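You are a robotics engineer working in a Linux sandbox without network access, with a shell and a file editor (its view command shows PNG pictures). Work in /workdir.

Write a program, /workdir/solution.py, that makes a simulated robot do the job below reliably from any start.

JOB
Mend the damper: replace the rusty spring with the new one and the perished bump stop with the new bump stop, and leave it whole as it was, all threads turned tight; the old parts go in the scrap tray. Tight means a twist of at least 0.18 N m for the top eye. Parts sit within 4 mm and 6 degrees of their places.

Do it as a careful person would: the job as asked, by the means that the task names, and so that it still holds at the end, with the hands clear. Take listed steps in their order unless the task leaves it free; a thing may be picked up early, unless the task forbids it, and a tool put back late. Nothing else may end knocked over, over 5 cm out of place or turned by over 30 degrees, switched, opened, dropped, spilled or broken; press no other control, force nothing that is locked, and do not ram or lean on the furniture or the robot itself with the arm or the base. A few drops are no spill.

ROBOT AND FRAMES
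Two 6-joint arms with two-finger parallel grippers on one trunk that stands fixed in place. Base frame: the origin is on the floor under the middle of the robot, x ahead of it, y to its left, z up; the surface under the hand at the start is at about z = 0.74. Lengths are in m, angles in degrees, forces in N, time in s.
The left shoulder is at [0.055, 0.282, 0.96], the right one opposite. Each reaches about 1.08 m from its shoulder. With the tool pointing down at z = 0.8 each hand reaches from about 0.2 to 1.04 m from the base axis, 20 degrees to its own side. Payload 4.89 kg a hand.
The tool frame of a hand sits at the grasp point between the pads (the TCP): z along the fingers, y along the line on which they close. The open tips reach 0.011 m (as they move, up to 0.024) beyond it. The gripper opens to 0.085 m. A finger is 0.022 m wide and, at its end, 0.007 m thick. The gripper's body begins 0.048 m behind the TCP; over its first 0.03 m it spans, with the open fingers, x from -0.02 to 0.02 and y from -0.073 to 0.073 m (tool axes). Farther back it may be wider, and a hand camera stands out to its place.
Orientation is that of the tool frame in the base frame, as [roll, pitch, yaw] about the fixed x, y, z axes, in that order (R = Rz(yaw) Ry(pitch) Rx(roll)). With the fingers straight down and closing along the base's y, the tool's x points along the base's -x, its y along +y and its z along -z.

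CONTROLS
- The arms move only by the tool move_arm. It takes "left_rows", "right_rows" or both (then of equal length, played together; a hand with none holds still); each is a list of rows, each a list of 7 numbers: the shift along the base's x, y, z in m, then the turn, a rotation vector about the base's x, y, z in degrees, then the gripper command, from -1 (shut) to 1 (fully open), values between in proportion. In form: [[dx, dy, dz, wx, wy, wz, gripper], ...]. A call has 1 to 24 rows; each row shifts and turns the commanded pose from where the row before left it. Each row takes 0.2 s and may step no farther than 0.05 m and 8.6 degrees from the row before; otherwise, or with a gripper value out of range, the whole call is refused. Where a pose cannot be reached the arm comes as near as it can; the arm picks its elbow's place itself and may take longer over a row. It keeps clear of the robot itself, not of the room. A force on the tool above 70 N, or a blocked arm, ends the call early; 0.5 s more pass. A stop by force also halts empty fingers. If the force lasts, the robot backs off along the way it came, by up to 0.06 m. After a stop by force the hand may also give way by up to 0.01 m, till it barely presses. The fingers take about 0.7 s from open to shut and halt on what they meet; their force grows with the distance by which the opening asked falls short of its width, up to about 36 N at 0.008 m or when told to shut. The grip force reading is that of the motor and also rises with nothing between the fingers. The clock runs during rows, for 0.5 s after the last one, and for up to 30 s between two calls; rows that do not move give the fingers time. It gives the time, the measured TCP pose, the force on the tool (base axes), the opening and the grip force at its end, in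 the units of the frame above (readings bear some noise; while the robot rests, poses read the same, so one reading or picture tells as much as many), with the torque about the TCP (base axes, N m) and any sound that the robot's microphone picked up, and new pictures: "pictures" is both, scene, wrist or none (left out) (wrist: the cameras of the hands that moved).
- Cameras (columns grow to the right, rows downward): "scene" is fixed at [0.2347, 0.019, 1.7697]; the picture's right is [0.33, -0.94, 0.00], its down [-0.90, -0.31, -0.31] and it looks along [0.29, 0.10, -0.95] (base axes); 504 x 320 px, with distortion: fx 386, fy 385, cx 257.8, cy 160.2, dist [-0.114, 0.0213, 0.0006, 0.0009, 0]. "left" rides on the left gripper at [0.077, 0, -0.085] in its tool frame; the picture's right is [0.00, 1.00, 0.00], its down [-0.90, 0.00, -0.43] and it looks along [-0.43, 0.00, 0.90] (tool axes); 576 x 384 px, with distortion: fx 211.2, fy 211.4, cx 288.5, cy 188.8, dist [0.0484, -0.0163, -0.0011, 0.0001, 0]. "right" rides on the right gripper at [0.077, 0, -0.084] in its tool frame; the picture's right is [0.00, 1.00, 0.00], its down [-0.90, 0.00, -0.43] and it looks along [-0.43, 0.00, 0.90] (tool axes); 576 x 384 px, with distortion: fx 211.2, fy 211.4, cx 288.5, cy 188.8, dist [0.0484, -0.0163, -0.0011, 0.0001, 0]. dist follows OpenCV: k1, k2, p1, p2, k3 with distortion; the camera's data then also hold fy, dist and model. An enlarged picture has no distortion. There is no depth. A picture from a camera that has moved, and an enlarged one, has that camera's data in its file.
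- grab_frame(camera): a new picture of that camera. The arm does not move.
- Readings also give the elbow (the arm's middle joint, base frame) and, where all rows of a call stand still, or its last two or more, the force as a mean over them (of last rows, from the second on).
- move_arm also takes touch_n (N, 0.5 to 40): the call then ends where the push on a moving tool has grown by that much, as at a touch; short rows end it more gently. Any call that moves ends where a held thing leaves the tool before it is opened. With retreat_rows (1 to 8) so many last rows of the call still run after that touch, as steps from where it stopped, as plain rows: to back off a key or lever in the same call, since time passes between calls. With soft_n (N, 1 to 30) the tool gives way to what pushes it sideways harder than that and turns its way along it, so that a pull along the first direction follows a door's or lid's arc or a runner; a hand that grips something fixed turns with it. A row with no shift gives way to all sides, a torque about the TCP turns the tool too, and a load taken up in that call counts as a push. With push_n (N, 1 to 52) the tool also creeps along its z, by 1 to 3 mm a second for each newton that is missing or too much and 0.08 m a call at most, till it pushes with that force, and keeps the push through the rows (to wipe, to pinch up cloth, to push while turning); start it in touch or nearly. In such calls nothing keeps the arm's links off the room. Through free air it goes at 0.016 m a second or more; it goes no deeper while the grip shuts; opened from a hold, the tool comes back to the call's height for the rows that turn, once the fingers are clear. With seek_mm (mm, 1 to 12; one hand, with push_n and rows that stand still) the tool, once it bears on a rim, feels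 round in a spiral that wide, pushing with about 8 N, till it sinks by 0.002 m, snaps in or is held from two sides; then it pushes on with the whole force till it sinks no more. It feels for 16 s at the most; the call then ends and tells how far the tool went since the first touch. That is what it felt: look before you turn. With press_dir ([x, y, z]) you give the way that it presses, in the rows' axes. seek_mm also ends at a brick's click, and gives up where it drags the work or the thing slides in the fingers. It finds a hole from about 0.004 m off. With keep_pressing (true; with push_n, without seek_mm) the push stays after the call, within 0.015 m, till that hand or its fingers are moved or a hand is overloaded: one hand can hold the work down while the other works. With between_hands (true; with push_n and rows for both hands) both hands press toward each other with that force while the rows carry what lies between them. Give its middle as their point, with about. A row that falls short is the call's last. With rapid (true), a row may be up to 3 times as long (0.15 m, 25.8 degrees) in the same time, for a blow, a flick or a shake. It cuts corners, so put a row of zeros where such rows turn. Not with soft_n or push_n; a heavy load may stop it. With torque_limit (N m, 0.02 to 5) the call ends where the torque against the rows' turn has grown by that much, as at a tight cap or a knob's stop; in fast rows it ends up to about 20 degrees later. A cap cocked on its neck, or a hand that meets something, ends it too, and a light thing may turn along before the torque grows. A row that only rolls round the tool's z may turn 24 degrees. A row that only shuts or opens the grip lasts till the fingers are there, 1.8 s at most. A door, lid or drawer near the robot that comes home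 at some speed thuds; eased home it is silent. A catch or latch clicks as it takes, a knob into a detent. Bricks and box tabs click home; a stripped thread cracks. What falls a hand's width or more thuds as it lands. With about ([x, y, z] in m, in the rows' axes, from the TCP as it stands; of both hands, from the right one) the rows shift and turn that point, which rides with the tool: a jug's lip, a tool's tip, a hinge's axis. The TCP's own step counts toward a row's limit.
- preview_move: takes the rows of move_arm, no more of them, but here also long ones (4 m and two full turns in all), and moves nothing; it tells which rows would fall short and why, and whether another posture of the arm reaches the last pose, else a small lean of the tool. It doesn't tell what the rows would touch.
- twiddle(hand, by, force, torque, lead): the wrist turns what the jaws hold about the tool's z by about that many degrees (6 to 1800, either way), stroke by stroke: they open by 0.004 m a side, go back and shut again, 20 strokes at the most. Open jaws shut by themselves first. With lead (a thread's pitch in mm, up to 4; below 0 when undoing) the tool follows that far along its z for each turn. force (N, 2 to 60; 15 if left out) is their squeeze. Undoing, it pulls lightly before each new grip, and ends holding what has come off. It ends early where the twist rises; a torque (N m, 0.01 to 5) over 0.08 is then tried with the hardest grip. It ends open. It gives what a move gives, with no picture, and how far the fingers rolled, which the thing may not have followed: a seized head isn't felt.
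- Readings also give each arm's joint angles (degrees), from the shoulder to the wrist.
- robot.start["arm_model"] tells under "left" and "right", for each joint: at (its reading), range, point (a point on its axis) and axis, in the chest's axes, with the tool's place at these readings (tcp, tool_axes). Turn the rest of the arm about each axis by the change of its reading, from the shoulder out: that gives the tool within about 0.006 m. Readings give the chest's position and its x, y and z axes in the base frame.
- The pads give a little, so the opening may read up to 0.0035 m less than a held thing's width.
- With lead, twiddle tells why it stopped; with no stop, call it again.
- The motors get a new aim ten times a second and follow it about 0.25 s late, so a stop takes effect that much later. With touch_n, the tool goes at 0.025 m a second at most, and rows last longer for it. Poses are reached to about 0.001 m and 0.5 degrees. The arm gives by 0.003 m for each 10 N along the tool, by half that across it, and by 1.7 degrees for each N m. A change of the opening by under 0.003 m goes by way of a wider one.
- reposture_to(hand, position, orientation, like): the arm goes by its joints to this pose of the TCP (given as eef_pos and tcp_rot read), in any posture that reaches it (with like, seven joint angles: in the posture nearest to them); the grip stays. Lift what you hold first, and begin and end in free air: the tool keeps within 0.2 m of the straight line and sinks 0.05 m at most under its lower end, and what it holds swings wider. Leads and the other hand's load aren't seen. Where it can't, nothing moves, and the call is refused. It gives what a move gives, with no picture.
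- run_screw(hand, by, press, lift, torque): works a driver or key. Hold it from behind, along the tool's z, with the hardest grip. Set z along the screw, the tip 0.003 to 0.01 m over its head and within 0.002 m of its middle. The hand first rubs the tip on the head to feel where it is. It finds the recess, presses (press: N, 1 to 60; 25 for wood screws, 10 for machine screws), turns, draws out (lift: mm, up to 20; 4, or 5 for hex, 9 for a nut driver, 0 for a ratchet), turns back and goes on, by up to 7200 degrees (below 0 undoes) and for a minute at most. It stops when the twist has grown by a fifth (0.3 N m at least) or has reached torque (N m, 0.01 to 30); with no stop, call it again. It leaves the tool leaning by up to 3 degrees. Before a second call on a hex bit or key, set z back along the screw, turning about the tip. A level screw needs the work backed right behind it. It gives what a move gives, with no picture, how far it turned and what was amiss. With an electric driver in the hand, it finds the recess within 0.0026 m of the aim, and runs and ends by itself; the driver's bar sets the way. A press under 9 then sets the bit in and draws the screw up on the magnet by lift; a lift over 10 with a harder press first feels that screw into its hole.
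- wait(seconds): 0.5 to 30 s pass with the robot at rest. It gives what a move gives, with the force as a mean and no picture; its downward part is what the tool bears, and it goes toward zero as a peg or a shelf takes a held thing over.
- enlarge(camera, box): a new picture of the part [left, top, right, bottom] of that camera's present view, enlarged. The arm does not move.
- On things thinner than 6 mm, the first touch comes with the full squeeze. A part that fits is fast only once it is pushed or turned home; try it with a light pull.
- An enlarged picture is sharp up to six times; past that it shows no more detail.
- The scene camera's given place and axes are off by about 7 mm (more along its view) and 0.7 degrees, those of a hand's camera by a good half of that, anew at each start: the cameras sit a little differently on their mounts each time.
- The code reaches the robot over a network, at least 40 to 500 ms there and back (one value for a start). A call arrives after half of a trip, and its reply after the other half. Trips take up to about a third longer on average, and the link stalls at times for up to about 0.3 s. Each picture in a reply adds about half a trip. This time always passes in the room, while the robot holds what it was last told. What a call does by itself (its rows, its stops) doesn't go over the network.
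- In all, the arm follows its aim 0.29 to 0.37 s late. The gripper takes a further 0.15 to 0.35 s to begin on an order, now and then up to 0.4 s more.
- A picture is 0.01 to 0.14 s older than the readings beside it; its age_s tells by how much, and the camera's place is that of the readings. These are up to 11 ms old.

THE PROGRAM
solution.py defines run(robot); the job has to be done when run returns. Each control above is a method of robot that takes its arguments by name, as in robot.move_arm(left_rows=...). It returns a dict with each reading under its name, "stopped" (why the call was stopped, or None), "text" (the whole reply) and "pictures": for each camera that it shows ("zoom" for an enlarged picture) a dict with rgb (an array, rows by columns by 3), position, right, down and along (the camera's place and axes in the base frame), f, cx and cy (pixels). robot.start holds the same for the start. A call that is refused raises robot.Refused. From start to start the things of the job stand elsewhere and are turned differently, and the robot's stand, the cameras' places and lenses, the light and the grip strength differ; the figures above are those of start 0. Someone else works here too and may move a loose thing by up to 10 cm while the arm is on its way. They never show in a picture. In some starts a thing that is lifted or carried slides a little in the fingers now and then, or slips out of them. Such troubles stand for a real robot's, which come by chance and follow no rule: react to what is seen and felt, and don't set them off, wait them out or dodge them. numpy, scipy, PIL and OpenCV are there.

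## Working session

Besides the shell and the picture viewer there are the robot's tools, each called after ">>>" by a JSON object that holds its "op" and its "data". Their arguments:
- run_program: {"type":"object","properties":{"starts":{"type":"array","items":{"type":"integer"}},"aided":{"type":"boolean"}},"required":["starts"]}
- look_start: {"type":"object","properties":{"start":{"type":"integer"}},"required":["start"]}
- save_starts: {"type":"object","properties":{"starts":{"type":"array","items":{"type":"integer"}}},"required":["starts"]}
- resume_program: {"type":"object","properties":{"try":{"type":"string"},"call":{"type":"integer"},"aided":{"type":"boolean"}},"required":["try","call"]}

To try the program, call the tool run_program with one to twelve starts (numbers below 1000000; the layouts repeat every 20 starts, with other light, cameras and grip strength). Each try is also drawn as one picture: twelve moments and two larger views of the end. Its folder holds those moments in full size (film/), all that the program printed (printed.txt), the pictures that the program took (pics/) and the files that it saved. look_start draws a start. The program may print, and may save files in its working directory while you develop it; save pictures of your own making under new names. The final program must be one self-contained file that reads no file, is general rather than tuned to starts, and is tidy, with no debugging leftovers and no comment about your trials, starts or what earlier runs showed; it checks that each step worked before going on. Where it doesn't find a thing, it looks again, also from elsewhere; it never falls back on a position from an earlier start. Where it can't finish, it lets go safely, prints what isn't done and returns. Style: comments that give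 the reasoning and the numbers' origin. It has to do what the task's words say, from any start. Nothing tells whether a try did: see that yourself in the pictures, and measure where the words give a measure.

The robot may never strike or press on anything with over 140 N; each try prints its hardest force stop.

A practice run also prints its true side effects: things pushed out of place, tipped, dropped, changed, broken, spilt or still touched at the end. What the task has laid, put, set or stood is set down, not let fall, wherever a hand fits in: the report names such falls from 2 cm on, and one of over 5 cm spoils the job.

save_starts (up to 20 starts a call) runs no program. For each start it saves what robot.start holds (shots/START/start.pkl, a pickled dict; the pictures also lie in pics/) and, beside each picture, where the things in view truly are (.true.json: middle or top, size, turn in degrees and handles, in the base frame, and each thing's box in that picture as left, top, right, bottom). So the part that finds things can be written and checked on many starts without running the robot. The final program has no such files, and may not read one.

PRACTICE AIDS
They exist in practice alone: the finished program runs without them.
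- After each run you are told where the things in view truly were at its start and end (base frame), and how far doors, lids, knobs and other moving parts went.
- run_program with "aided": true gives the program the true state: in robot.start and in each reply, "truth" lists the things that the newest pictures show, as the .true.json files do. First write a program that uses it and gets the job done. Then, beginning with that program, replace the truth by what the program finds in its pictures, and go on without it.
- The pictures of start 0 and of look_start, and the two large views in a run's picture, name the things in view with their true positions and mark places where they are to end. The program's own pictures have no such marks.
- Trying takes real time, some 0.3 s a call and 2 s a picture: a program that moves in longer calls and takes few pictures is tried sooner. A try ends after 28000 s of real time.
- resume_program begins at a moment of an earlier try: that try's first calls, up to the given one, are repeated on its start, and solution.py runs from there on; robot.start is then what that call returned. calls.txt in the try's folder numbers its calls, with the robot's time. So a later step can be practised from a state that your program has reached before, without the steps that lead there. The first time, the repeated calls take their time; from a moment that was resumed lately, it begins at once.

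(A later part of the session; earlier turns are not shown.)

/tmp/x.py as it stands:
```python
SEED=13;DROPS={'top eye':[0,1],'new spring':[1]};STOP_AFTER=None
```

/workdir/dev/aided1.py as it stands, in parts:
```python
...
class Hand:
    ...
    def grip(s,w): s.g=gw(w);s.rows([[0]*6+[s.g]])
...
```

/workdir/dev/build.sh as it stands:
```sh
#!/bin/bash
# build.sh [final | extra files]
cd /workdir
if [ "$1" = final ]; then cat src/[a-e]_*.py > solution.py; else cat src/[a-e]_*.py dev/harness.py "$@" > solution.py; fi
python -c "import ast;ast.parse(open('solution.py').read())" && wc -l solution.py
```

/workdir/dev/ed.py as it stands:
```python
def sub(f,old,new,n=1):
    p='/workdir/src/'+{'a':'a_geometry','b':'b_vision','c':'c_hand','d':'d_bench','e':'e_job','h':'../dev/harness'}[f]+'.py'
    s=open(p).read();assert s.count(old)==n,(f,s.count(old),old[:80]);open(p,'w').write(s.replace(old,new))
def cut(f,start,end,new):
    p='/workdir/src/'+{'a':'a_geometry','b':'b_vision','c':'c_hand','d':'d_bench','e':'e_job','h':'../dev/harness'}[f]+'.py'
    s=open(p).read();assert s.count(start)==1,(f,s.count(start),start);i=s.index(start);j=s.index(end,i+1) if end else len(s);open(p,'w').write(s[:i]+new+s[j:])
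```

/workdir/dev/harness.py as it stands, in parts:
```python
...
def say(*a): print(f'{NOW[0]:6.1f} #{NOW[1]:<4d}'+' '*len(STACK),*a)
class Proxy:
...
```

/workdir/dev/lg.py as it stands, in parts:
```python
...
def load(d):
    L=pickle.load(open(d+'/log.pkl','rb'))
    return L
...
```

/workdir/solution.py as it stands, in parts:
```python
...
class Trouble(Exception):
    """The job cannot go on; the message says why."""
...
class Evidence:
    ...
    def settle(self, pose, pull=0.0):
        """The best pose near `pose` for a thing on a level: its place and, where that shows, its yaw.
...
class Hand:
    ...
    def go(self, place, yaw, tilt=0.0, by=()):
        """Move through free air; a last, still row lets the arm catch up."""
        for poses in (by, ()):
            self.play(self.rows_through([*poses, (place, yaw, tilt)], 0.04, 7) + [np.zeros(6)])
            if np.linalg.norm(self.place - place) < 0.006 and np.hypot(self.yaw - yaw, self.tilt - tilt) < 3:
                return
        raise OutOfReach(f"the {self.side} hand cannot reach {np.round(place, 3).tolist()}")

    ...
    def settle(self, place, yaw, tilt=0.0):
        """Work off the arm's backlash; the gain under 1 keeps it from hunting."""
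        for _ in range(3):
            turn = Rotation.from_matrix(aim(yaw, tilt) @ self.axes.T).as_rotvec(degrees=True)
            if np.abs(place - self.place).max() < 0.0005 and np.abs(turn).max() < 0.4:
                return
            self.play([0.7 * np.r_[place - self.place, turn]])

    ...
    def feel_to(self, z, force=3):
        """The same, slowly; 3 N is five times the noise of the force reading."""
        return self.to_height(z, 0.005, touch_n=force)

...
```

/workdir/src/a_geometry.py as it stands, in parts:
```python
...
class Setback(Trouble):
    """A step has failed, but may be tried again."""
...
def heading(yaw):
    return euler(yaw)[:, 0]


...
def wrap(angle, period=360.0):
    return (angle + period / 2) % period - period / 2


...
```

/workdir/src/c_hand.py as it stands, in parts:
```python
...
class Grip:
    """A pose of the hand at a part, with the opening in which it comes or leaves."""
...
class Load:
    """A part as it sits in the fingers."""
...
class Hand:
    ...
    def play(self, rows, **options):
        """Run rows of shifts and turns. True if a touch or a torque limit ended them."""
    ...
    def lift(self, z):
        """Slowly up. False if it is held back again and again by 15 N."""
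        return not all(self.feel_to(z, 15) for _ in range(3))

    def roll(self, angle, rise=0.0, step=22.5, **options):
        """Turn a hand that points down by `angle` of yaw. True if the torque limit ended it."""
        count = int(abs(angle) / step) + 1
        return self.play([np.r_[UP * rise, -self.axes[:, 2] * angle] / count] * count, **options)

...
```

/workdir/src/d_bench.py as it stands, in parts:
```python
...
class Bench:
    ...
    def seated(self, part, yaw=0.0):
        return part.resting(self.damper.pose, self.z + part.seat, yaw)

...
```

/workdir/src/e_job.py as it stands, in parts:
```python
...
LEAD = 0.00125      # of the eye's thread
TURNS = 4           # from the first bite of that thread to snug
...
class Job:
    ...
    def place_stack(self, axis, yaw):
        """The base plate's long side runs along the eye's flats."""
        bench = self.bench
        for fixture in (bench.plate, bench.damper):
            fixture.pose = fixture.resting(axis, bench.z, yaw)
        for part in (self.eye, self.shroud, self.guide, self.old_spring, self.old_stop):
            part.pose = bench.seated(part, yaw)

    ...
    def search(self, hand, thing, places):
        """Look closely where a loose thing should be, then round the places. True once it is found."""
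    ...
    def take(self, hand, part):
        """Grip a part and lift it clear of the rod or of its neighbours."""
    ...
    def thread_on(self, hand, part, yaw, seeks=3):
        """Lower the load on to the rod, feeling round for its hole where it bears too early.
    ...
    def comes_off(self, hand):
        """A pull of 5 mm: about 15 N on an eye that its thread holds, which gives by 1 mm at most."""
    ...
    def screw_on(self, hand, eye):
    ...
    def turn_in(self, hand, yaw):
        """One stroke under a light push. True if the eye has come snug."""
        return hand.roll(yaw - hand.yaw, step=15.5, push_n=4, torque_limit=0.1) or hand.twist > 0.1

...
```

```bash
cd /workdir; python - <<'E'
import glob,re
# every logged thread start: touch height over the seat, sideways force, and where it got tight
for f in sorted(glob.glob('runs/0[3-5]*/out.txt')):
    L=open(f).read().split('\n');out=[];cur=None
    for l in L:
        m=re.search(r'#(\d+)\s+thread_on right top eye (\S+) (\d) -> (\S+) xy \[(.*)\]',l)
        if m: cur=f"#{m[1]} s{m[3]} short{float(m[4])*1e3:.1f} xy[{' '.join(m[5].split())}]" if m[3]=='0' or not cur else cur+f" /seek short{float(m[4])*1e3:.1f}"
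        m=re.search(r'tighten right -> True yaw (\S+) T (\S+)',l)
        if m and cur: out.append(cur+f" => off {(float(m[1]))%180-90:.0f} T{m[2]}");cur=None
    if out and (len(out)>1 or any(abs(float(re.search(r'off (\S+)',o)[1]))>4 for o in out) or f>'runs/046'): print(f[5:-8],' || '.join(out))
E
```

```text
032_start122 #394 s0 short5.0 xy[-0.8 0.7] => off -10 T0.37
032_start126 #426 s0 short4.5 xy[-0.5 0.6] => off -11 T0.34
041_start167 #1059 s0 short5.8 xy[-0.4 -1.3] => off 56 T0.58
042_start172 #406 s0 short4.7 xy[0.2 -0.7] => off -54 T0.36 || #542 s0 short5.3 xy[0.7 -0.5] => off -1 T0.35
042_start173 #430 s0 short10.8 xy[0.5 -0.1] => off -57 T0.38 || #582 s0 short6.0 xy[0.5 -0.3] => off -1 T0.5
042_start174 #422 s0 short5.3 xy[-0.4 -0.6] => off -56 T0.42 || #559 s0 short5.9 xy[-0.4 -1.4] => off 0 T0.4
042_start175 #419 s0 short5.0 xy[-1.1 0.5] => off -54 T0.32 || #565 s0 short5.4 xy[-1.2 0.4] => off -3 T0.37
042_start176 #394 s0 short5.7 xy[-0.6 0.3] => off -10 T0.31 || #536 s0 short5.6 xy[-0.5 0.2] => off 1 T0.4
042_start177 #444 s0 short8.7 xy[-0. 1.8] => off -56 T0.38 || #600 s0 short5.5 xy[-1. 1.2] => off -0 T0.37
044_start206 #1376 s0 short5.2 xy[0.1 -0.3] => off -13 T0.33 || #1534 s0 short5.3 xy[0.1 -0.1] => off 0 T0.35
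046_start183 #709 s0 short5.1 xy[-0.7 -0.1] => off -0 T0.4
046_start184 #710 s0 short5.0 xy[-0.1 -0.2] => off -1 T0.51
046_start185 #605 s0 short5.0 xy[-0.5 1.7] => off -9 T0.31 || #748 s0 short5.1 xy[-0.4 0.6] => off 0 T0.42
046_start186 #752 s0 short5.4 xy[1.1 -0.9] => off -1 T0.37
046_start187 #559 s0 short4.8 xy[-0.2 -0.8] => off -1 T0.45
046_start188 #587 s0 short5.7 xy[-0.2 -0.] => off 1 T0.38
050_start225 #453 s0 short4.9 xy[0.2 0.3] => off 0 T0.37
050_start45 #616 s0 short5.4 xy[-1.1 0.1] => off -1 T0.41
050_start47 #410 s0 short8.3 xy[-0.5 0.1] => off -1 T0.54
050_start65 #481 s0 short4.5 xy[-0.6 -1.4] => off 0 T0.5
050_start67 #412 s0 short6.7 xy[-0.2 -0.9] => off -15 T0.33 || #569 s0 short5.0 xy[-0.1 -1.2] => off -1 T0.42
050_start85 #533 s0 short5.4 xy[-0.8 0.3] => off 0 T0.36
```

```bash
cd /workdir && for r in 050_start67 046_start185; do echo == $r; for n in $(grep -E "thread_on right top eye" runs/$r/out.txt | grep -o '#[0-9]*' | tr -d '#'); do awk -v n=$n '{c=substr($1,2)+0} c>=n-1 && c<=n+3' runs/$r/moves.txt | sed -E 's/ +/ /g; s/\{.push_n.: 4, .torque_limit.: 0.1\}/PUSH/; s/\{.touch_n.: 3\}/TOUCH/' | cut -c1-190; echo; done; done
```

```text
== 050_start67
#411 r n1 d[ 0.5 -0.3 -0.8] w[-0. 0. 0.] g0 -> p[ 655. -14. 1013.9] r[-180.0, 0.0, -66.8] F[0.1, -0.4, -0.7] T[-0.01, 0.02, -0.01] w17.5 
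#412 r n12 d[ 0. 0. -59.5] w[0. 0. 0.] g0 TOUCH -> p[655. -15. 968.1] r[179.9, -0.2, -66.9] F[1.8, -3.3, -3.6] T[-0.1, -0.03, 0.0] w17.5 stopped in row 11 (right hand): the force on the t
#413 r n12 d[0. 0. 0.] w[ -0. -0.7 -179.8] g0 PUSH -> p[655. -15. 967.3] r[-179.8, 0.1, 113.7] F[0.0, -6.8, 3.3] T[0.17, 0.09, 0.0] w17.5 
#414 r n1 d[0. 0. 5.] w[0. 0. 0.] g0 -> p[655. -15. 967.3] r[-179.8, 0.2, 113.6] F[1.6, -5.9, -7.6] T[0.0, -0.06, 0.05] w17.5 
#415 r n1 d[ 0. 0. -5.] w[0. 0. 0.] g0 -> p[655. -15. 967.3] r[-179.7, 0.3, 113.5] F[-4.5, -8.1, 2.5] T[0.22, -0.14, 0.02] w17.5 

#568 r n1 d[ 0.2 0.3 -1.1] w[-0.1 -0. -0. ] g0 -> p[ 655.7 -13.3 1014.2] r[-179.7, 0.0, -66.7] F[0.4, 1.4, -0.5] T[-0.02, -0.01, 0.01] w17.6 
#569 r n12 d[ 0. 0. -59.8] w[0. 0. 0.] g0 TOUCH -> p[655.1 -15.3 966.4] r[-179.6, 0.1, -66.7] F[0.4, 0.1, 0.1] T[0.0, 0.03, 0.0] w17.6 stopped in row 12 (right hand): the force on the t
#570 r n12 d[0. 0. 0.] w[ 1. 0.8 -180. ] g0 PUSH -> p[654.9 -14.8 965.8] r[179.8, 0.1, 113.4] F[-1.4, -0.4, 2.6] T[-0.21, 0.17, 0.03] w17.6 
#571 r n1 d[0. 0. 5.] w[0. 0. 0.] g0 -> p[654.9 -14.8 965.8] r[179.8, 0.1, 113.3] F[-2.4, -3.6, -6.8] T[-0.24, 0.1, 0.0] w17.6 
#572 r n1 d[ 0. 0. -5.] w[0. 0. 0.] g0 -> p[654.9 -14.8 965.8] r[179.7, 0.1, 113.3] F[-3.7, -4.0, 2.6] T[-0.26, 0.22, -0.02] w17.6 

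== 046_start185
#604 r n1 d[-0. -0.8 -0.1] w[-0.1 0.1 -0.1] g0 -> p[ 655.3 -14.7 1014. ] r[-179.8, 0.0, -66.0] F[-1.0, 0.1, -0.9] T[0.0, 0.0, 0.02] w17.6 
#605 r n12 d[ 0. 0. -59.6] w[0. 0. 0.] g0 TOUCH -> p[654.9 -14. 966.4] r[-179.9, 0.0, -65.9] F[0.4, -0.3, 2.2] T[0.0, 0.01, -0.01] w17.6 stopped in row 11 (right hand): the force on the t
#606 r n12 d[0. 0. 0.] w[ 0.3 0.1 -180.2] g0 PUSH -> p[654.7 -14. 965.2] r[-180.0, -0.1, 113.3] F[-0.4, -0.9, 3.1] T[-0.05, 0.04, 0.01] w17.6 
#607 r n1 d[0. 0. 5.] w[0. 0. 0.] g0 -> p[654.7 -14. 965.2] r[-180.0, -0.1, 113.3] F[-3.1, 0.3, -6.7] T[0.03, -0.01, 0.01] w17.6 
#608 r n1 d[ 0. 0. -5.] w[0. 0. 0.] g0 -> p[654.7 -14. 965.2] r[179.9, -0.1, 113.4] F[-0.7, 0.0, 1.9] T[-0.02, 0.06, -0.05] w17.6 

#747 r n1 d[-0. -0.3 -0.6] w[-0. -0.2 -0.3] g0 -> p[ 656.5 -16.6 1014. ] r[179.8, 0.1, -66.2] F[0.2, 0.6, -0.7] T[0.0, -0.01, 0.01] w17.7 
#748 r n12 d[ 0. 0. -59.6] w[0. 0. 0.] g0 TOUCH -> p[655. -15.1 966.5] r[180.0, 0.2, -66.1] F[1.0, 3.8, 1.1] T[-0.02, 0.02, -0.01] w17.7 stopped in row 12 (right hand): the force on the t
#749 r n12 d[0. 0. 0.] w[ -0.3 0.6 -180. ] g0 PUSH -> p[655. -15.4 965.7] r[179.9, 0.0, 113.8] F[0.2, 3.7, 1.2] T[-0.07, -0.04, 0.04] w17.7 
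#750 r n1 d[0. 0. 5.] w[0. 0. 0.] g0 -> p[655. -15.4 965.7] r[179.9, -0.1, 113.8] F[-0.6, 3.6, -7.5] T[0.0, -0.13, -0.01] w17.7 
#751 r n1 d[ 0. 0. -5.] w[0. 0. 0.] g0 -> p[655. -15.4 965.7] r[179.9, 0.0, 113.8] F[-0.2, -0.5, 2.1] T[0.0, 0.03, 0.02] w17.7 
```

```bash
cd /workdir && awk '{printf "%s%s:%.1f ", substr($4,1,1), $1, $2-p; p=$2}' runs/053_start258/calls.txt | tr ' ' '\n' | awk '{a[NR]=$0} /^e/{e[++n]=NR} END{for(i=455;i<=NR;i++) printf "%s ", a[i]; print ""}' | fold -w 4000 | cut -c1-3800
```

```text
m455:1.5 m456:3.3 m457:1.9 m458:2.7 m459:1.3 m460:1.1 m461:1.1 m462:1.1 m463:1.8 m464:3.3 m465:2.1 m466:2.7 m467:1.3 m468:1.1 m469:1.1 m470:1.7 m471:3.3 m472:2.2 m473:2.7 m474:1.3 m475:1.2 m476:1.1 m477:1.7 m478:3.4 m479:2.1 m480:2.7 m481:1.3 m482:1.2 m483:1.1 m484:1.1 m485:1.9 m486:3.6 m487:2.2 m488:2.7 m489:1.3 m490:1.1 m491:1.1 m492:1.1 m493:1.8 m494:3.3 m495:2.1 m496:2.7 m497:1.4 m498:1.1 m499:1.1 m500:1.2 m501:1.7 m502:2.7 m503:1.1 m504:1.1 m505:1.1 m506:1.1 m507:1.2 m508:1.1 m509:1.1 m510:1.1 m511:1.4 m512:1.1 m513:1.1 m514:1.9 m515:1.3 m516:1.8 m517:1.1 m518:1.1 m519:1.1 m520:2.6 m521:1.1 p522:0.3 m523:1.9 m524:1.1 m525:3.3 m526:1.1 m527:1.2 m528:1.1 m529:1.6 m530:2.4 m531:1.9 m532:1.2 m533:1.1 m534:1.9 m535:2.8 m536:1.3 m537:1.1 m538:1.1 m539:1.1 m540:1.8 m541:2.5 m542:1.1 m543:1.2 m544:1.9 m545:2.9 m546:1.4 m547:1.1 m548:1.1 m549:1.1 m550:2.3 m551:2.6 m552:1.1 m553:1.0 m554:2.2 m555:2.7 m556:1.4 m557:1.7 m558:2.7 m559:1.1 m560:1.1 m561:2.1 m562:2.7 m563:1.3 m564:1.7 m565:2.5 m566:1.2 m567:1.0 m568:2.2 m569:2.6 m570:1.4 m571:1.1 m572:1.1 m573:1.7 m574:2.5 m575:1.2 m576:1.1 m577:2.5 m578:2.8 m579:1.3 m580:1.1 m581:1.1 m582:1.2 m583:1.7 m584:2.8 m585:1.1 m586:1.2 m587:1.9 m588:2.7 m589:1.3 m590:2.4 m591:2.5 m592:1.1 m593:1.1 m594:2.1 m595:2.7 m596:1.3 m597:1.1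 m598:1.1 m599:1.1 m600:1.7 m601:2.5 m602:1.2 m603:1.1 m604:2.6 m605:1.1 m606:1.2 m607:1.1 m608:3.2 m609:3.3 m610:1.2 m611:1.1 m612:2.1 m613:2.6 m614:1.4 m615:1.1 m616:1.1 m617:2.1 m618:3.4 m619:1.9 m620:2.7 m621:1.3 m622:1.2 m623:1.7 m624:3.3 m625:1.9 m626:2.7 m627:1.4 m628:1.1 m629:1.1 m630:1.7 m631:3.3 m632:2.1 m633:2.5 m634:1.3 m635:1.1 m636:1.1 m637:2.4 m638:3.3 m639:1.9 m640:2.7 m641:1.3 m642:1.1 m643:1.8 m644:3.3 m645:2.2 m646:2.7 m647:1.3 m648:1.9 m649:3.3 m650:2.1 m651:2.7 m652:1.3 m653:2.4 m654:3.3 m655:1.9 m656:2.7 m657:1.3 m658:1.8 m659:2.7 m660:1.1 m661:1.1 m662:1.1 m663:1.1 m664:1.1 m665:1.1 m666:1.1 m667:1.2 m668:1.1 m669:1.1 m670:1.1 m671:1.1 m672:1.1 m673:2.1 m674:1.3 m675:1.8 m676:1.1 m677:1.1 m678:1.1 m679:2.5 m680:1.1 p681:0.3 m682:1.9 m683:3.3 m684:1.1 m685:1.1 m686:1.3 m687:1.7 m688:2.4 m689:1.9 m690:1.1 m691:1.1 m692:2.1 m693:2.7 m694:1.3 m695:1.7 m696:2.7 m697:1.1 m698:1.2 m699:2.1 m700:2.7 m701:1.3 m702:1.7 m703:2.5 m704:1.2 m705:1.1 m706:1.7 m707:2.7 m708:1.3 m709:1.2 m710:1.1 m711:1.1 m712:1.7 m713:2.9 m714:1.1 m715:1.1 m716:2.1 m717:2.8 m718:1.3 m719:1.1 m720:1.7 m721:2.5 m722:1.1 m723:1.2 m724:2.3 m725:2.7 m726:1.4 m727:1.1 m728:1.1 m729:1.1 m730:1.7 m731:2.5 m732:1.1 m733:1.2 m734:1.9 m735:2.7 m736:1.3 m737:1.1 m738:1.1 m739:1.1 m740:1.7 m741:2.5 m742:1.1 m743:1.1 m744:2.2 m745:2.7 m746:1.3 m747:2.3 m748:2.6 m749:1.1 m750:1.1 m751:2.1 m752:2.8 m753:1.3 m754:1.1 m755:1.1 m756:1.7 m757:2.5 m758:1.1 m759:1.1 m760:2.7 m761:1.1 m762:1.1 m763:1.2 m764:3.1 m765:3.3 m766:1.2 m767:1.1 m768:1.9 m769:2.7 m770:1.3 m771:2.4 m772:3.3 m773:2.3 m774:2.7 m775:1.3 m776:1.1 m777:2.4 m778:3.3 m779:2.2 m780:2.7 m781:1.3 m782:1.2 m783:2.3 m784:3.3 m785:2.0 m786:2.7 m787:1.3 m788:1.1 m789:1.1 m790:2.3 m791:3.3 m792:2.2 m793:2.7 m794:1.3 m795:1.7 m796:3.4 m797:1.9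 m798:2.7 m799:1.4 m800:1.1 m801:1.1 m802:1.1 m803:2.3 m804:3.3 m805:2.1 m806:2.7 m807:1.3 m808:2.4 m809:3.3 m810:2.1 m811:2.7 m812:1.3 m813:1.1 m814:1.2 m815:1.2 m816:2.4 m817:2.1 m818:1.1 m819:1.2 m820:1.1 m821:1.1 m822:1.1 m823:1.1 m824:1.1 m825:1.1 m826:1.7 m827:1.4 m828:1.7 m829:1.2 m830:2.5 m831:1.1 m832:4.3 m833:3.5 e834:0.3 m835:4.4 e836:0.3 m837:2.4 e838:0.3 m839:4.4 e840:0.2 m841:3.0 e842:0.3 m843:4.4 e844:0.3 m845:2.0 m846:1.5 m847:3.7 
```

```bash
cd /workdir && cat > dev/bite.py <<'E'

# ---- dev only: resume with the eye in the right hand over the rod; try ways to start its thread ----
def run(robot):
    robot.start.setdefault("arm_model", {"left": {}, "right": {}})
    out=sys.stdout;sys.stdout=open('out.txt','w',buffering=1);res=[]
    try:
        job=Job(Proxy(robot));h=job.right;b=job.bench;eye=job.eye
        h.axis=axis=h.place[:2].copy();job.place_stack(axis,90.);job.eye_yaw=90.;h.opening=0
        res.append(f'at {h.place} {h.place*1e3} yaw {h.yaw:.1f}')
        g=Grip(np.r_[axis,b.z+eye.seat+eye.hold],90,0,.038,down_yaw=90)
        h.load=Load(eye,g);eye.pose=None;h.can_reach=lambda g:True
        for name,shift,setup in TRIALS:
            job.restarts=0;h.axis=axis+np.array(shift)*1e-3;say('TRIAL',name,shift);setup(job)
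            try: job.screw_on(h,eye);res.append(f'{name} {shift}: off {wrap(h.yaw-90,180):.0f}')
            except Setback as e:
                res.append(f'{name} {shift}: {e}')
                if h.load: h.load.grip.plain=True;h.lift(h.cruise);continue
            h.axis=axis
            if (name,shift,setup)!=TRIALS[-1]: job.take(h,eye)
    except Exception: traceback.print_exc(file=sys.stdout)
    sys.stdout=out;print('\n'.join(res))
E
echo "TRIALS=[('as is',(0,0),lambda j:None)]" > /tmp/x.py; dev/build.sh /tmp/x.py dev/bite.py
```

```text
1695 solution.py
```

>>> {"op": "resume_program", "data": {"try": "053_start258", "call": 607}}

```text
start 258: the program ran to its end; ended at 1303 s after 64 calls; force stops 0; side effects: none; picture: runs/054_start258/film.png
truly, at the start (base frame, m): new bump stop middle [0.564, -0.141, 0.75], turned -89.0 degrees; new spring middle [0.666, -0.159, 0.799], turned -153.0 degrees; blue shroud middle [0.605, -0.015, 0.893], turned -90.0 degrees; top eye middle [0.605, -0.015, 0.952], turned -90.0 degrees; rusty spring middle [0.605, -0.015, 0.861], turned -90.0 degrees; scrap top [0.586, 0.187, 0.744], turned -110.0 degrees
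truly, at the end (base frame, m): new bump stop middle [0.604, -0.015, 0.885], turned -24.0 degrees; new spring middle [0.604, -0.015, 0.861], turned -20.0 degrees; blue shroud middle [0.605, -0.016, 0.893], turned 179.0 degrees; top eye middle [0.605, -0.015, 0.952], turned 71.0 degrees; rusty spring middle [0.565, 0.199, 0.761], turned 70.0 degrees; perished bump stop middle [0.652, 0.163, 0.754], turned -156.0 degrees; scrap top [0.586, 0.187, 0.744], turned -110.0 degrees; damper leaflet middle [0.85, -0.062, 0.873], turned -91.0 degrees; head nut middle [0.54, 0.44, 0.749], turned -90.0 degrees; head nut middle [0.54, 0.49, 0.749], turned -90.0 degrees; head nut middle [0.54, 0.39, 0.749], turned -90.0 degrees; scrap tray middle [0.586, 0.187, 0.755], turned -110.0 degrees; head nut middle [0.54, 0.34, 0.749], turned -90.0 degrees; hollow dowel middle [0.605, 0.475, 0.748], turned -90.0 degrees; hollow dowel middle [0.605, 0.415, 0.748], turned -90.0 degrees; plug cap middle [0.605, 0.35, 0.764], turned -90.0 degrees
at [ 0.6 -0.   1. ] [ 605.2  -15.6 1014.6] yaw 113.9
as is (0, 0): off -20
```

```bash
cd /workdir && cp dev/final_v8.py solution.py; r=$(ls -d runs/*_start258 | tail -1); tail -8 $r/out.txt | cut -c1-200; sed -E 's/ +/ /g; s/\{.push_n.: 4, .torque_limit.: 0.1\}/PUSH/; s/\{.touch_n.: 3\}/TOUCH/' $r/moves.txt | grep -E "PUSH|TOUCH|d\[ ?0. 0. -?5" | cut -c1-180 | head -16
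```

```text
1179.8 #0    TRIAL as is (0, 0)
1187.3 #4    thread_on right top eye 114.0000 0 -> 0.0056 xy [1.3 0.2] 
1287.0 #52   turn_in right -66.0000 -> True yaw 87.6 T -0.13 z 0.9613 
The top eye is tightened to 0.34 N m.
1294.7 #59   tighten right -> True yaw 71.2 T 0.34 
1303.2 #64   feel_top right top eye 0.0170 -> -0.0001  
#4 r n12 d[ 0. 0. -60.] w[0. 0. 0.] g0 TOUCH -> p[606.5 -15.4 967.1] r[179.9, -0.1, -65.6] F[0.1, 0.2, 0.6] T[-0.03, 0.04, 0.02] w17.8 stopped in row 12 (right hand): the force on 
#5 r n12 d[0. 0. 0.] w[ -0.2 -0.4 -180.4] g0 PUSH -> p[605.7 -15.7 965.9] r[-180.0, 0.0, 113.7] F[0.0, -0.5, 3.2] T[0.05, -0.01, 0.0] w17.8 
#6 r n1 d[0. 0. 5.] w[0. 0. 0.] g0 -> p[605.7 -15.7 966. ] r[-179.9, -0.1, 113.6] F[0.8, 0.8, -9.5] T[0.02, -0.06, 0.01] w17.8 
#7 r n1 d[ 0. 0. -5.] w[0. 0. 0.] g0 -> p[605.7 -15.7 965.9] r[180.0, -0.1, 113.6] F[-1.7, 0.2, 0.3] T[-0.07, 0.05, -0.02] w17.8 
#13 r n12 d[0. 0. 0.] w[ -0.4 0.2 -179.3] g0 PUSH -> p[604.7 -14.1 965.4] r[179.9, 0.0, 114.3] F[1.0, 4.2, 3.1] T[-0.05, 0.04, 0.06] w17.5 
#18 r n12 d[0. 0. 0.] w[ 1. 0.1 -179.9] g0 PUSH -> p[604.6 -14.1 964.8] r[179.9, 0.0, 114.0] F[0.5, 4.4, 0.9] T[-0.09, 0.03, 0.03] w17.7 
#24 r n12 d[0. 0. 0.] w[ 0.8 -0.3 -180. ] g0 PUSH -> p[604.7 -14.3 964.7] r[179.9, 0.0, 114.1] F[-1.7, 3.4, 2.3] T[0.01, 0.06, 0.01] w17.7 
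#30 r n12 d[0. 0. 0.] w[ 0.5 -0.4 -180. ] g0 PUSH -> p[604.6 -14. 964. ] r[180.0, 0.0, 114.3] F[0.6, 3.4, 3.7] T[0.09, 0.27, 0.01] w17.8 
#35 r n12 d[0. 0. 0.] w[ -0. -0. -180.3] g0 PUSH -> p[604.7 -14.1 963. ] r[-180.0, 0.0, 114.0] F[-0.9, 3.7, 4.5] T[-0.02, 0.05, 0.03] w17.5 
#40 r n12 d[0. 0. 0.] w[ -0.4 0.2 -179.7] g0 PUSH -> p[604.5 -13.8 961.9] r[179.9, 0.1, 114.1] F[0.1, 3.2, 4.0] T[-0.09, 0.0, 0.03] w17.3 
#47 r n12 d[0. 0. 0.] w[ 0.4 -0.2 -179.9] g0 PUSH -> p[604.8 -14.3 961.7] r[180.0, -0.1, 113.9] F[0.1, 3.6, 3.9] T[0.08, 0.24, 0.05] w17.2 
#52 r n12 d[0. 0. 0.] w[ 0.9 0.4 -179.7] g0 PUSH -> p[605.1 -15.9 961.3] r[-179.7, 0.0, -92.4] F[0.7, -0.2, 0.3] T[-0.02, 0.03, -0.13] w17.5 stopped in row 4 (right hand): the torq
#63 r n10 d[ 0. 0. -46.7] w[0. 0. 0.] g0 TOUCH -> p[605.6 -15.6 997.2] r[180.0, 0.0, -109.5] F[0.8, 0.0, 0.2] T[0.03, 0.02, 0.02] w0.0 stopped in row 9 (right hand): the force on t
```

```bash
cd /workdir && cat > /tmp/x.py <<'E'
_st=Job.start_thread
def back(self,hand,eye,yaw):
    for seeks in (0, 1):
        self.thread_on(hand, eye, yaw-180, seeks)
        hand.roll(yaw-hand.yaw, step=15.5, push_n=4)
        self.turn_in(hand, yaw - 180)
        if not self.comes_off(hand):
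            hand.load = None
            eye.pose = self.bench.seated(eye, hand.yaw) + [0, 0, (TURNS - 0.5) * LEAD, 0, 0, 0]
            return
    raise Setback("no bite")
def A(j): Job.start_thread=_st
def B(j): Job.start_thread=back
TRIALS=[(n,s,f) for s in ((0,0),(0,-1),(1.2,0),(-1,1)) for n,f in (('back',B),('as is',A))]
E
dev/build.sh /tmp/x.py dev/bite.py
```

```text
1708 solution.py
```

>>> {"op": "resume_program", "data": {"try": "053_start258", "call": 607}}

```text
start 258: the program ran to its end; ended at 1200 s after 8 calls; force stops 1, the hardest at 82 N; side effects: none; picture: runs/055_start258/film.png
truly, at the start (base frame, m): new bump stop middle [0.564, -0.141, 0.75], turned -89.0 degrees; new spring middle [0.666, -0.159, 0.799], turned -153.0 degrees; blue shroud middle [0.605, -0.015, 0.893], turned -90.0 degrees; top eye middle [0.605, -0.015, 0.952], turned -90.0 degrees; rusty spring middle [0.605, -0.015, 0.861], turned -90.0 degrees; scrap top [0.586, 0.187, 0.744], turned -110.0 degrees
truly, at the end (base frame, m): new spring middle [0.604, -0.015, 0.861], turned -19.0 degrees; blue shroud middle [0.605, -0.016, 0.893], turned -179.0 degrees; top eye middle [0.605, -0.015, 0.957], turned -65.0 degrees; rusty spring middle [0.565, 0.199, 0.761], turned 70.0 degrees; perished bump stop middle [0.652, 0.163, 0.754], turned -156.0 degrees; scrap top [0.586, 0.187, 0.744], turned -110.0 degrees; damper leaflet middle [0.85, -0.062, 0.873], turned -91.0 degrees; head nut middle [0.54, 0.44, 0.749], turned -90.0 degrees; head nut middle [0.54, 0.49, 0.749], turned -90.0 degrees; head nut middle [0.54, 0.39, 0.749], turned -90.0 degrees; scrap tray middle [0.586, 0.187, 0.755], turned -110.0 degrees; head nut middle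 [0.54, 0.34, 0.749], turned -90.0 degrees; hollow dowel middle [0.605, 0.475, 0.748], turned -90.0 degrees; hollow dowel middle [0.605, 0.415, 0.748], turned -90.0 degrees; plug cap middle [0.605, 0.35, 0.764], turned -90.0 degrees; spark plug middle [0.685, 0.455, 0.794], turned -90.0 degrees
at [ 0.6 -0.   1. ] [ 605.2  -15.6 1014.6] yaw 113.9
back (0, 0): the top eye slipped out of the fingers
```

```bash
cd /workdir; cp dev/final_v8.py solution.py; cat > dev/bl.sh <<'E'
r=$(ls -d runs/*_start$1 | tail -1)
for n in $(grep -E "thread_on right top eye" $r/out.txt | grep -o '#[0-9]*' | tr -d '#'); do awk -v n=$n -v k=${2:-2} '{c=substr($1,2)+0} c>=n && c<=n+k' $r/moves.txt | sed -E 's/ +/ /g; s/\{.push_n.: 4, .torque_limit.: 0.1\}/PUSH/; s/\{.touch_n.: 3\}/TOUCH/; s/ d\[[^]]*\]//; s/ w1[0-9].*//; s/ r\[[^,]*,[^,]*,/ y[/; s/ g0//' | cut -c1-150; echo; done
E
bash dev/bl.sh 258
```

```text
#6 r n12 w[0. 0. 0.] TOUCH -> p[605.7 -16.1 966.5] y[ 113.7] F[0.1, -0.1, 0.3] T[0.01, 0.01, -0.01]
#7 r n12 w[ -0.2 1.3 180.3] {'push_n': 4} -> p[620.6 -0.7 967.1] y[ -147.8] F[4.0, 3.0, -0.9] T[-0.01, 0.03, 0.02] w0.0 stopped in row 9 (right hand):
#8 r n7 w[-0.8 1.1 12.8] -> p[ 600.8 -21.6 1020. ] y[ -135.0] F[0.0, 0.8, 0.5] T[-0.01, 0.01, 0.02] w0.0 
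```

```bash
cd /workdir; cat > /tmp/x.py <<'E'
_st=Job.start_thread
def wig(self,hand,eye,yaw):
    for seeks in (0, 1):
        self.thread_on(hand, eye, yaw, seeks)
        path=[np.zeros(3)]*3+[0.002*min(1,n/10)*heading(45*n) for n in range(1,19)]+[np.zeros(3)]*2
        hand.play([np.r_[step,0,0,0] for step in np.diff(path,axis=0)], push_n=4)
        self.turn_in(hand, yaw - 180)
        if not self.comes_off(hand):
            hand.load = None
            eye.pose = self.bench.seated(eye, hand.yaw) + [0, 0, (TURNS - 0.5) * LEAD, 0, 0, 0]
            return
    raise Setback("no bite")
def A(j): Job.start_thread=_st
def W(j): Job.start_thread=wig
TRIALS=[(n,s,f) for s in ((0,0),(0,-1),(1.2,0),(-1,1)) for n,f in (('wiggle',W),('as is',A))]
E
dev/build.sh /tmp/x.py dev/bite.py
```

```text
1709 solution.py
```

>>> {"op": "resume_program", "data": {"try": "053_start258", "call": 607}}

```text
start 258: the program ran to its end; ended at 3156 s after 1106 calls; force stops 0; side effects: none; picture: runs/056_start258/film.png
truly, at the start (base frame, m): new bump stop middle [0.564, -0.141, 0.75], turned -89.0 degrees; new spring middle [0.666, -0.159, 0.799], turned -153.0 degrees; blue shroud middle [0.605, -0.015, 0.893], turned -90.0 degrees; top eye middle [0.605, -0.015, 0.952], turned -90.0 degrees; rusty spring middle [0.605, -0.015, 0.861], turned -90.0 degrees; scrap top [0.586, 0.187, 0.744], turned -110.0 degrees
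truly, at the end (base frame, m): new spring middle [0.604, -0.015, 0.861], turned -22.0 degrees; blue shroud middle [0.604, -0.015, 0.893], turned 166.0 degrees; top eye middle [0.605, -0.015, 0.952], turned -90.0 degrees; rusty spring middle [0.565, 0.199, 0.761], turned 70.0 degrees; perished bump stop middle [0.652, 0.163, 0.754], turned -156.0 degrees; scrap top [0.586, 0.187, 0.744], turned -110.0 degrees; damper leaflet middle [0.85, -0.062, 0.873], turned -91.0 degrees; head nut middle [0.54, 0.44, 0.749], turned -90.0 degrees; head nut middle [0.54, 0.49, 0.749], turned -90.0 degrees; head nut middle [0.54, 0.39, 0.749], turned -90.0 degrees; scrap tray middle [0.586, 0.187, 0.755], turned -110.0 degrees; head nut middle [0.54, 0.34, 0.749], turned -90.0 degrees; hollow dowel middle [0.605, 0.475, 0.748], turned -90.0 degrees; hollow dowel middle [0.605, 0.415, 0.748], turned -90.0 degrees; plug cap middle [0.605, 0.35, 0.764], turned -90.0 degrees; spark plug middle [0.685, 0.455, 0.794], turned -90.0 degrees
at [ 0.6 -0.   1. ] [ 605.2  -15.6 1014.6] yaw 113.9
wiggle (0, 0): off 0
as is (0, 0): off 0
wiggle (0, -1): off -2
as is (0, -1): off -1
wiggle (1.2, 0): off -1
as is (1.2, 0): off 0
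wiggle (-1, 1): off 1
as is (-1, 1): off -1
```

```bash
cd /workdir; cp dev/final_v8.py solution.py; bash dev/bl.sh 258
```

```text
#4 r n12 w[0. 0. 0.] TOUCH -> p[604.5 -13.8 966.6] y[ -65.5] F[-0.5, 3.6, 0.0] T[0.03, -0.06, 0.0]
#5 r n22 w[0. 0. 0.] {'push_n': 4} -> p[604.5 -13.8 966.6] y[ -65.5] F[-3.8, 5.1, 4.2] T[0.01, 0.03, 0.03]
#6 r n12 w[ -0.3 -0.1 -180.5] PUSH -> p[605.6 -15.8 965.7] y[ 113.9] F[2.1, -1.9, 2.6] T[0.0, 0.0, 0.05]

#163 r n13 w[0. 0. 0.] TOUCH -> p[604.9 -14.6 966.5] y[ -66.1] F[1.7, 3.0, -0.2] T[-0.04, 0.01, 0.02]
#164 r n12 w[ 0.1 -0.3 -179.9] PUSH -> p[604.9 -14.8 965.8] y[ 114.5] F[4.6, 5.0, 4.3] T[0.06, 0.22, 0.04]
#165 r n1 w[0. 0. 0.] -> p[604.9 -14.8 965.8] y[ 114.5] F[1.6, 5.0, -5.6] T[0.03, -0.02, 0.01]

#308 r n12 w[0. 0. 0.] TOUCH -> p[604.7 -14. 966.6] y[ -65.8] F[0.3, 6.5, -0.1] T[0.05, -0.01, 0.04]
#309 r n22 w[0. 0. 0.] {'push_n': 4} -> p[604.7 -14. 966.5] y[ -65.8] F[1.4, 6.4, 1.8] T[-0.01, 0.04, 0.01]
#310 r n12 w[ 0.2 0.4 -180.2] PUSH -> p[605.1 -15.4 965.8] y[ 114.0] F[1.4, 2.3, 2.2] T[-0.02, 0.05, 0.06]

#465 r n12 w[0. 0. 0.] TOUCH -> p[605. -14.9 966.5] y[ -65.8] F[-2.5, 1.2, 1.7] T[0.01, 0.03, 0.02]
#466 r n12 w[ 0.3 0.8 -180.2] PUSH -> p[605.1 -14.9 966. ] y[ 114.1] F[-2.2, 1.8, 3.6] T[-0.15, -0.17, 0.0]
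#467 r n1 w[0. 0. 0.] -> p[605.1 -14.9 966. ] y[ 113.6] F[-1.6, 3.2, -5.6] T[-0.14, 0.03, 0.05]

#611 r n12 w[0. 0. 0.] TOUCH -> p[605.2 -15. 967. ] y[ -66.1] F[-3.4, 4.1, -2.0] T[0.11, 0.0, -0.04]
#612 r n22 w[0. 0. 0.] {'push_n': 4} -> p[605.3 -15.1 967. ] y[ -66.1] F[-3.9, 3.8, 3.1] T[0.0, 0.05, 0.03]
#613 r n12 w[ -0.1 0.3 -179.9] PUSH -> p[604.9 -14.5 966.3] y[ 114.3] F[-3.4, 4.8, 2.4] T[0.01, 0.04, 0.06]

#756 r n12 w[0. 0. 0.] TOUCH -> p[604.8 -14.2 966.1] y[ -65.9] F[-5.4, 1.8, 1.2] T[0.01, -0.02, 0.04]
#757 r n12 w[ 0.4 -0.2 -180.1] PUSH -> p[605.3 -15.3 965.4] y[ 114.0] F[-1.2, -1.6, 2.7] T[0.0, 0.05, 0.02]
#758 r n1 w[0. 0. 0.] -> p[605.3 -15.3 965.4] y[ 114.1] F[-1.1, 2.0, -6.8] T[0.02, -0.08, 0.0]

#898 r n12 w[0. 0. 0.] TOUCH -> p[604.6 -14. 966.8] y[ -66.1] F[-2.2, 2.2, -1.0] T[0.09, 0.02, 0.01]
#899 r n22 w[0. 0. 0.] {'push_n': 4} -> p[604.6 -13.9 966.8] y[ -66.1] F[-3.6, 1.2, 2.5] T[-0.01, 0.03, -0.04]
#900 r n12 w[ 0. 0.7 -179.9] PUSH -> p[605.3 -15.8 966. ] y[ 114.1] F[-1.7, -3.7, 3.4] T[-0.29, -0.03, 0.05]

#1047 r n12 w[0. 0. 0.] TOUCH -> p[604.8 -14.5 967.1] y[ -66.0] F[0.6, 0.6, 0.6] T[0.0, 0.02, 0.03]
#1048 r n12 w[ 1. 0.8 -180. ] PUSH -> p[605.1 -15.3 966.4] y[ 114.0] F[2.8, 0.2, 3.1] T[-0.28, 0.21, 0.02]
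#1049 r n1 w[0. 0. 0.] -> p[605. -15.3 966.4] y[ 113.8] F[7.1, 1.5, -9.1] T[-0.27, 0.19, 0.03]
```

```bash
cd /workdir && cat > dev/bite2.py <<'E'

def run(robot):
    robot.start.setdefault("arm_model", {"left": {}, "right": {}})
    job=Job(robot);h=job.right;b=job.bench;eye=job.eye
    h.axis=axis=h.place[:2].copy();job.place_stack(axis,90.);h.opening=0
    h.load=Load(eye,Grip(np.r_[axis,b.z+eye.seat+eye.hold],90,0,.038));eye.pose=None
    at=lambda:np.round(h.place*1e3-[604.7,-14.3,966.5],1).tolist()
    for shift in ((1.5,-.5),(2,0),(1,-1.5),(2,-1),(1.3,.2),(0,-2),(2.5,-1),(1,-1)):
        start=np.r_[axis+np.array(shift)*1e-3,.978];h.go(start,114);h.settle(start,114)
        h.feel_to(.9545);a=at()
        h.play([np.zeros(6)]*5,push_n=4);p=at()
        path=[np.zeros(3)]*3+[0.002*min(1,n/10)*heading(45*n) for n in range(1,19)]+[np.zeros(3)]*2
        h.play([np.r_[step,0,0,0] for step in np.diff(path,axis=0)], push_n=4);w=at()
        print(shift,'touch',a,'pressed',p,'slid',w)
        if not h.lift(.978):
            print('held by the thread');h.roll(20,step=4)
            if not h.lift(.978): break
E
cat src/[a-e]_*.py dev/bite2.py > solution.py
```

```text
(no output)
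```

>>> {"op": "resume_program", "data": {"try": "053_start258", "call": 607}}

```text
start 258: the program ran to its end; ended at 1285 s after 49 calls; force stops 0; side effects: dp eye is still touched; picture: runs/057_start258/film.png
truly, at the start (base frame, m): new bump stop middle [0.564, -0.141, 0.75], turned -89.0 degrees; new spring middle [0.666, -0.159, 0.799], turned -153.0 degrees; blue shroud middle [0.605, -0.015, 0.893], turned -90.0 degrees; top eye middle [0.605, -0.015, 0.952], turned -90.0 degrees; rusty spring middle [0.605, -0.015, 0.861], turned -90.0 degrees; scrap top [0.586, 0.187, 0.744], turned -110.0 degrees
truly, at the end (base frame, m): new spring middle [0.604, -0.015, 0.861], turned -19.0 degrees; blue shroud middle [0.605, -0.016, 0.893], turned -179.0 degrees; top eye middle [0.606, -0.016, 0.968], turned 114.0 degrees; rusty spring middle [0.565, 0.199, 0.761], turned 70.0 degrees; perished bump stop middle [0.652, 0.163, 0.754], turned -156.0 degrees; scrap top [0.586, 0.187, 0.744], turned -110.0 degrees; damper leaflet middle [0.85, -0.062, 0.873], turned -91.0 degrees; scrap tray middle [0.586, 0.187, 0.755], turned -110.0 degrees; head nut middle [0.54, 0.44, 0.749], turned -90.0 degrees; head nut middle [0.54, 0.49, 0.749], turned -90.0 degrees; head nut middle [0.54, 0.39, 0.749], turned -90.0 degrees; head nut middle [0.54, 0.34, 0.749], turned -90.0 degrees; hollow dowel middle [0.605, 0.475, 0.748], turned -90.0 degrees; hollow dowel middle [0.605, 0.415, 0.748], turned -90.0 degrees; plug cap middle [0.605, 0.35, 0.764], turned -90.0 degrees; spark plug middle [0.685, 0.455, 0.794], turned -90.0 degrees
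(1.5, -0.5) touch [2.9, -1.1, 0.6] pressed [2.9, -1.1, 0.6] slid [-0.2, 0.7, -0.1]
(2, 0) touch [2.7, -0.8, 0.5] pressed [2.6, -0.8, 0.5] slid [0.0, 0.3, -0.3]
(1, -1.5) touch [1.5, -2.1, 0.4] pressed [2.4, -2.5, 0.3] slid [0.2, 0.0, -0.5]
(2, -1) touch [3.0, -2.1, 0.3] pressed [3.1, -2.5, 0.3] slid [0.1, -0.4, -0.5]
(1.3, 0.2) touch [3.4, -1.1, 0.2] pressed [0.6, -1.1, -0.8] slid [0.6, -1.1, -0.8]
(0, -2) touch [0.9, -1.6, -0.4] pressed [1.0, -1.8, -0.4] slid [0.9, -1.8, -0.4]
(2.5, -1) touch [0.6, -1.4, -0.4] pressed [0.5, -1.3, -0.4] slid [0.5, -1.3, -0.5]
(1, -1) touch [0.6, -1.2, -0.4] pressed [0.6, -1.2, -0.5] slid [0.6, -1.2, -0.5]
```

```bash
cd /workdir; cp dev/final_v8.py solution.py
```

```text
(no output)
```

```bash
cd /workdir && python - <<'E'
import sys;sys.path.insert(0,'dev')
from ed import sub
sub('c','''    def jaws(self, opening):
''','''    def rub(self):
        """Slide the load round a spiral under a light push, without turning it. The 2 mm cover the
        errors of arm and grip, and put only a few N on a load that is in its hole already."""
        spiral = [0.002 * min(1, number / 10) * heading(45 * number) for number in range(1, 19)]
        path = [np.zeros(3)] * 3 + spiral + [np.zeros(3)] * 2
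        self.play([np.r_[step, 0, 0, 0] for step in np.diff(path, axis=0)], push_n=4)

    def jaws(self, opening):
''')
sub('e','''        """Set the eye on the rod and give it half a turn; a pull then tells whether it has bitten.
        Feeling round comes second, since it would strain the thread of an eye that is on already."""
        for seeks in (0, 1):
            self.thread_on(hand, eye, yaw, seeks)
''','''        """Set the eye on the rod and give it half a turn; a pull then tells whether it has bitten.
        It is rubbed in first, since on the rod's rim it would bite only part-way through the turn.
        The wider feeling round comes second: it would strain the thread of an eye that is on already."""
        for seeks in (0, 1):
            self.thread_on(hand, eye, yaw, seeks)
            hand.rub()
''')
sub('e','''        if seated and abs(wrap(hand.yaw - self.eye_yaw, 180)) > 4.5 and self.restarts:
            self.restarts -= 1
            self.take(hand, eye)
            return False
        return seated
''','''        askew = abs(wrap(hand.yaw - self.eye_yaw, 180))
        if seated and askew > 4.5 and self.restarts:
            print(f"The top eye faces {askew:.0f} degrees off; starting its thread again.")
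            self.restarts -= 1
            self.take(hand, eye)
            return False
        if seated and askew > 6:
            raise Trouble(f"the top eye is tight, but faces {askew:.0f} degrees off")
        return seated
''')
sub('e','self.restarts = 2       #','self.restarts = 4       #')
sub('e','''        return steps + [("screw the top eye tight", partial(self.move, right, self.eye, self.screw_on)),''',
'''        return steps + [("screw the top eye on as it was", partial(self.move, right, self.eye, self.screw_on)),''')
E
awk 'length>118' src/*.py; diff <(cat dev/src_v8/[a-e]_*.py) <(cat src/[a-e]_*.py); rm -rf dev/src_v9; cp -r src dev/src_v9; dev/build.sh final; cp solution.py dev/final_v9.py
```

```text
715a716,722
>     def rub(self):
>         """Slide the load round a spiral under a light push, without turning it. The 2 mm cover the
>         errors of arm and grip, and put only a few N on a load that is in its hole already."""
>         spiral = [0.002 * min(1, number / 10) * heading(45 * number) for number in range(1, 19)]
>         path = [np.zeros(3)] * 3 + spiral + [np.zeros(3)] * 2
>         self.play([np.r_[step, 0, 0, 0] for step in np.diff(path, axis=0)], push_n=4)
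> 
1046c1053
<         self.restarts = 2       # of the eye's thread that are left
---
>         self.restarts = 4       # of the eye's thread that are left
1058c1065
<         return steps + [("screw the top eye tight", partial(self.move, right, self.eye, self.screw_on)),
---
>         return steps + [("screw the top eye on as it was", partial(self.move, right, self.eye, self.screw_on)),
1498c1505,1506
<         Feeling round comes second, since it would strain the thread of an eye that is on already."""
---
>         It is rubbed in first, since on the rod's rim it would bite only part-way through the turn.
>         The wider feeling round comes second: it would strain the thread of an eye that is on already."""
1500a1509
>             hand.rub()
1531c1540,1542
<         if seated and abs(wrap(hand.yaw - self.eye_yaw, 180)) > 4.5 and self.restarts:
---
>         askew = abs(wrap(hand.yaw - self.eye_yaw, 180))
>         if seated and askew > 4.5 and self.restarts:
>             print(f"The top eye faces {askew:.0f} degrees off; starting its thread again.")
1534a1546,1547
>         if seated and askew > 6:
>             raise Trouble(f"the top eye is tight, but faces {askew:.0f} degrees off")
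1591 solution.py
```

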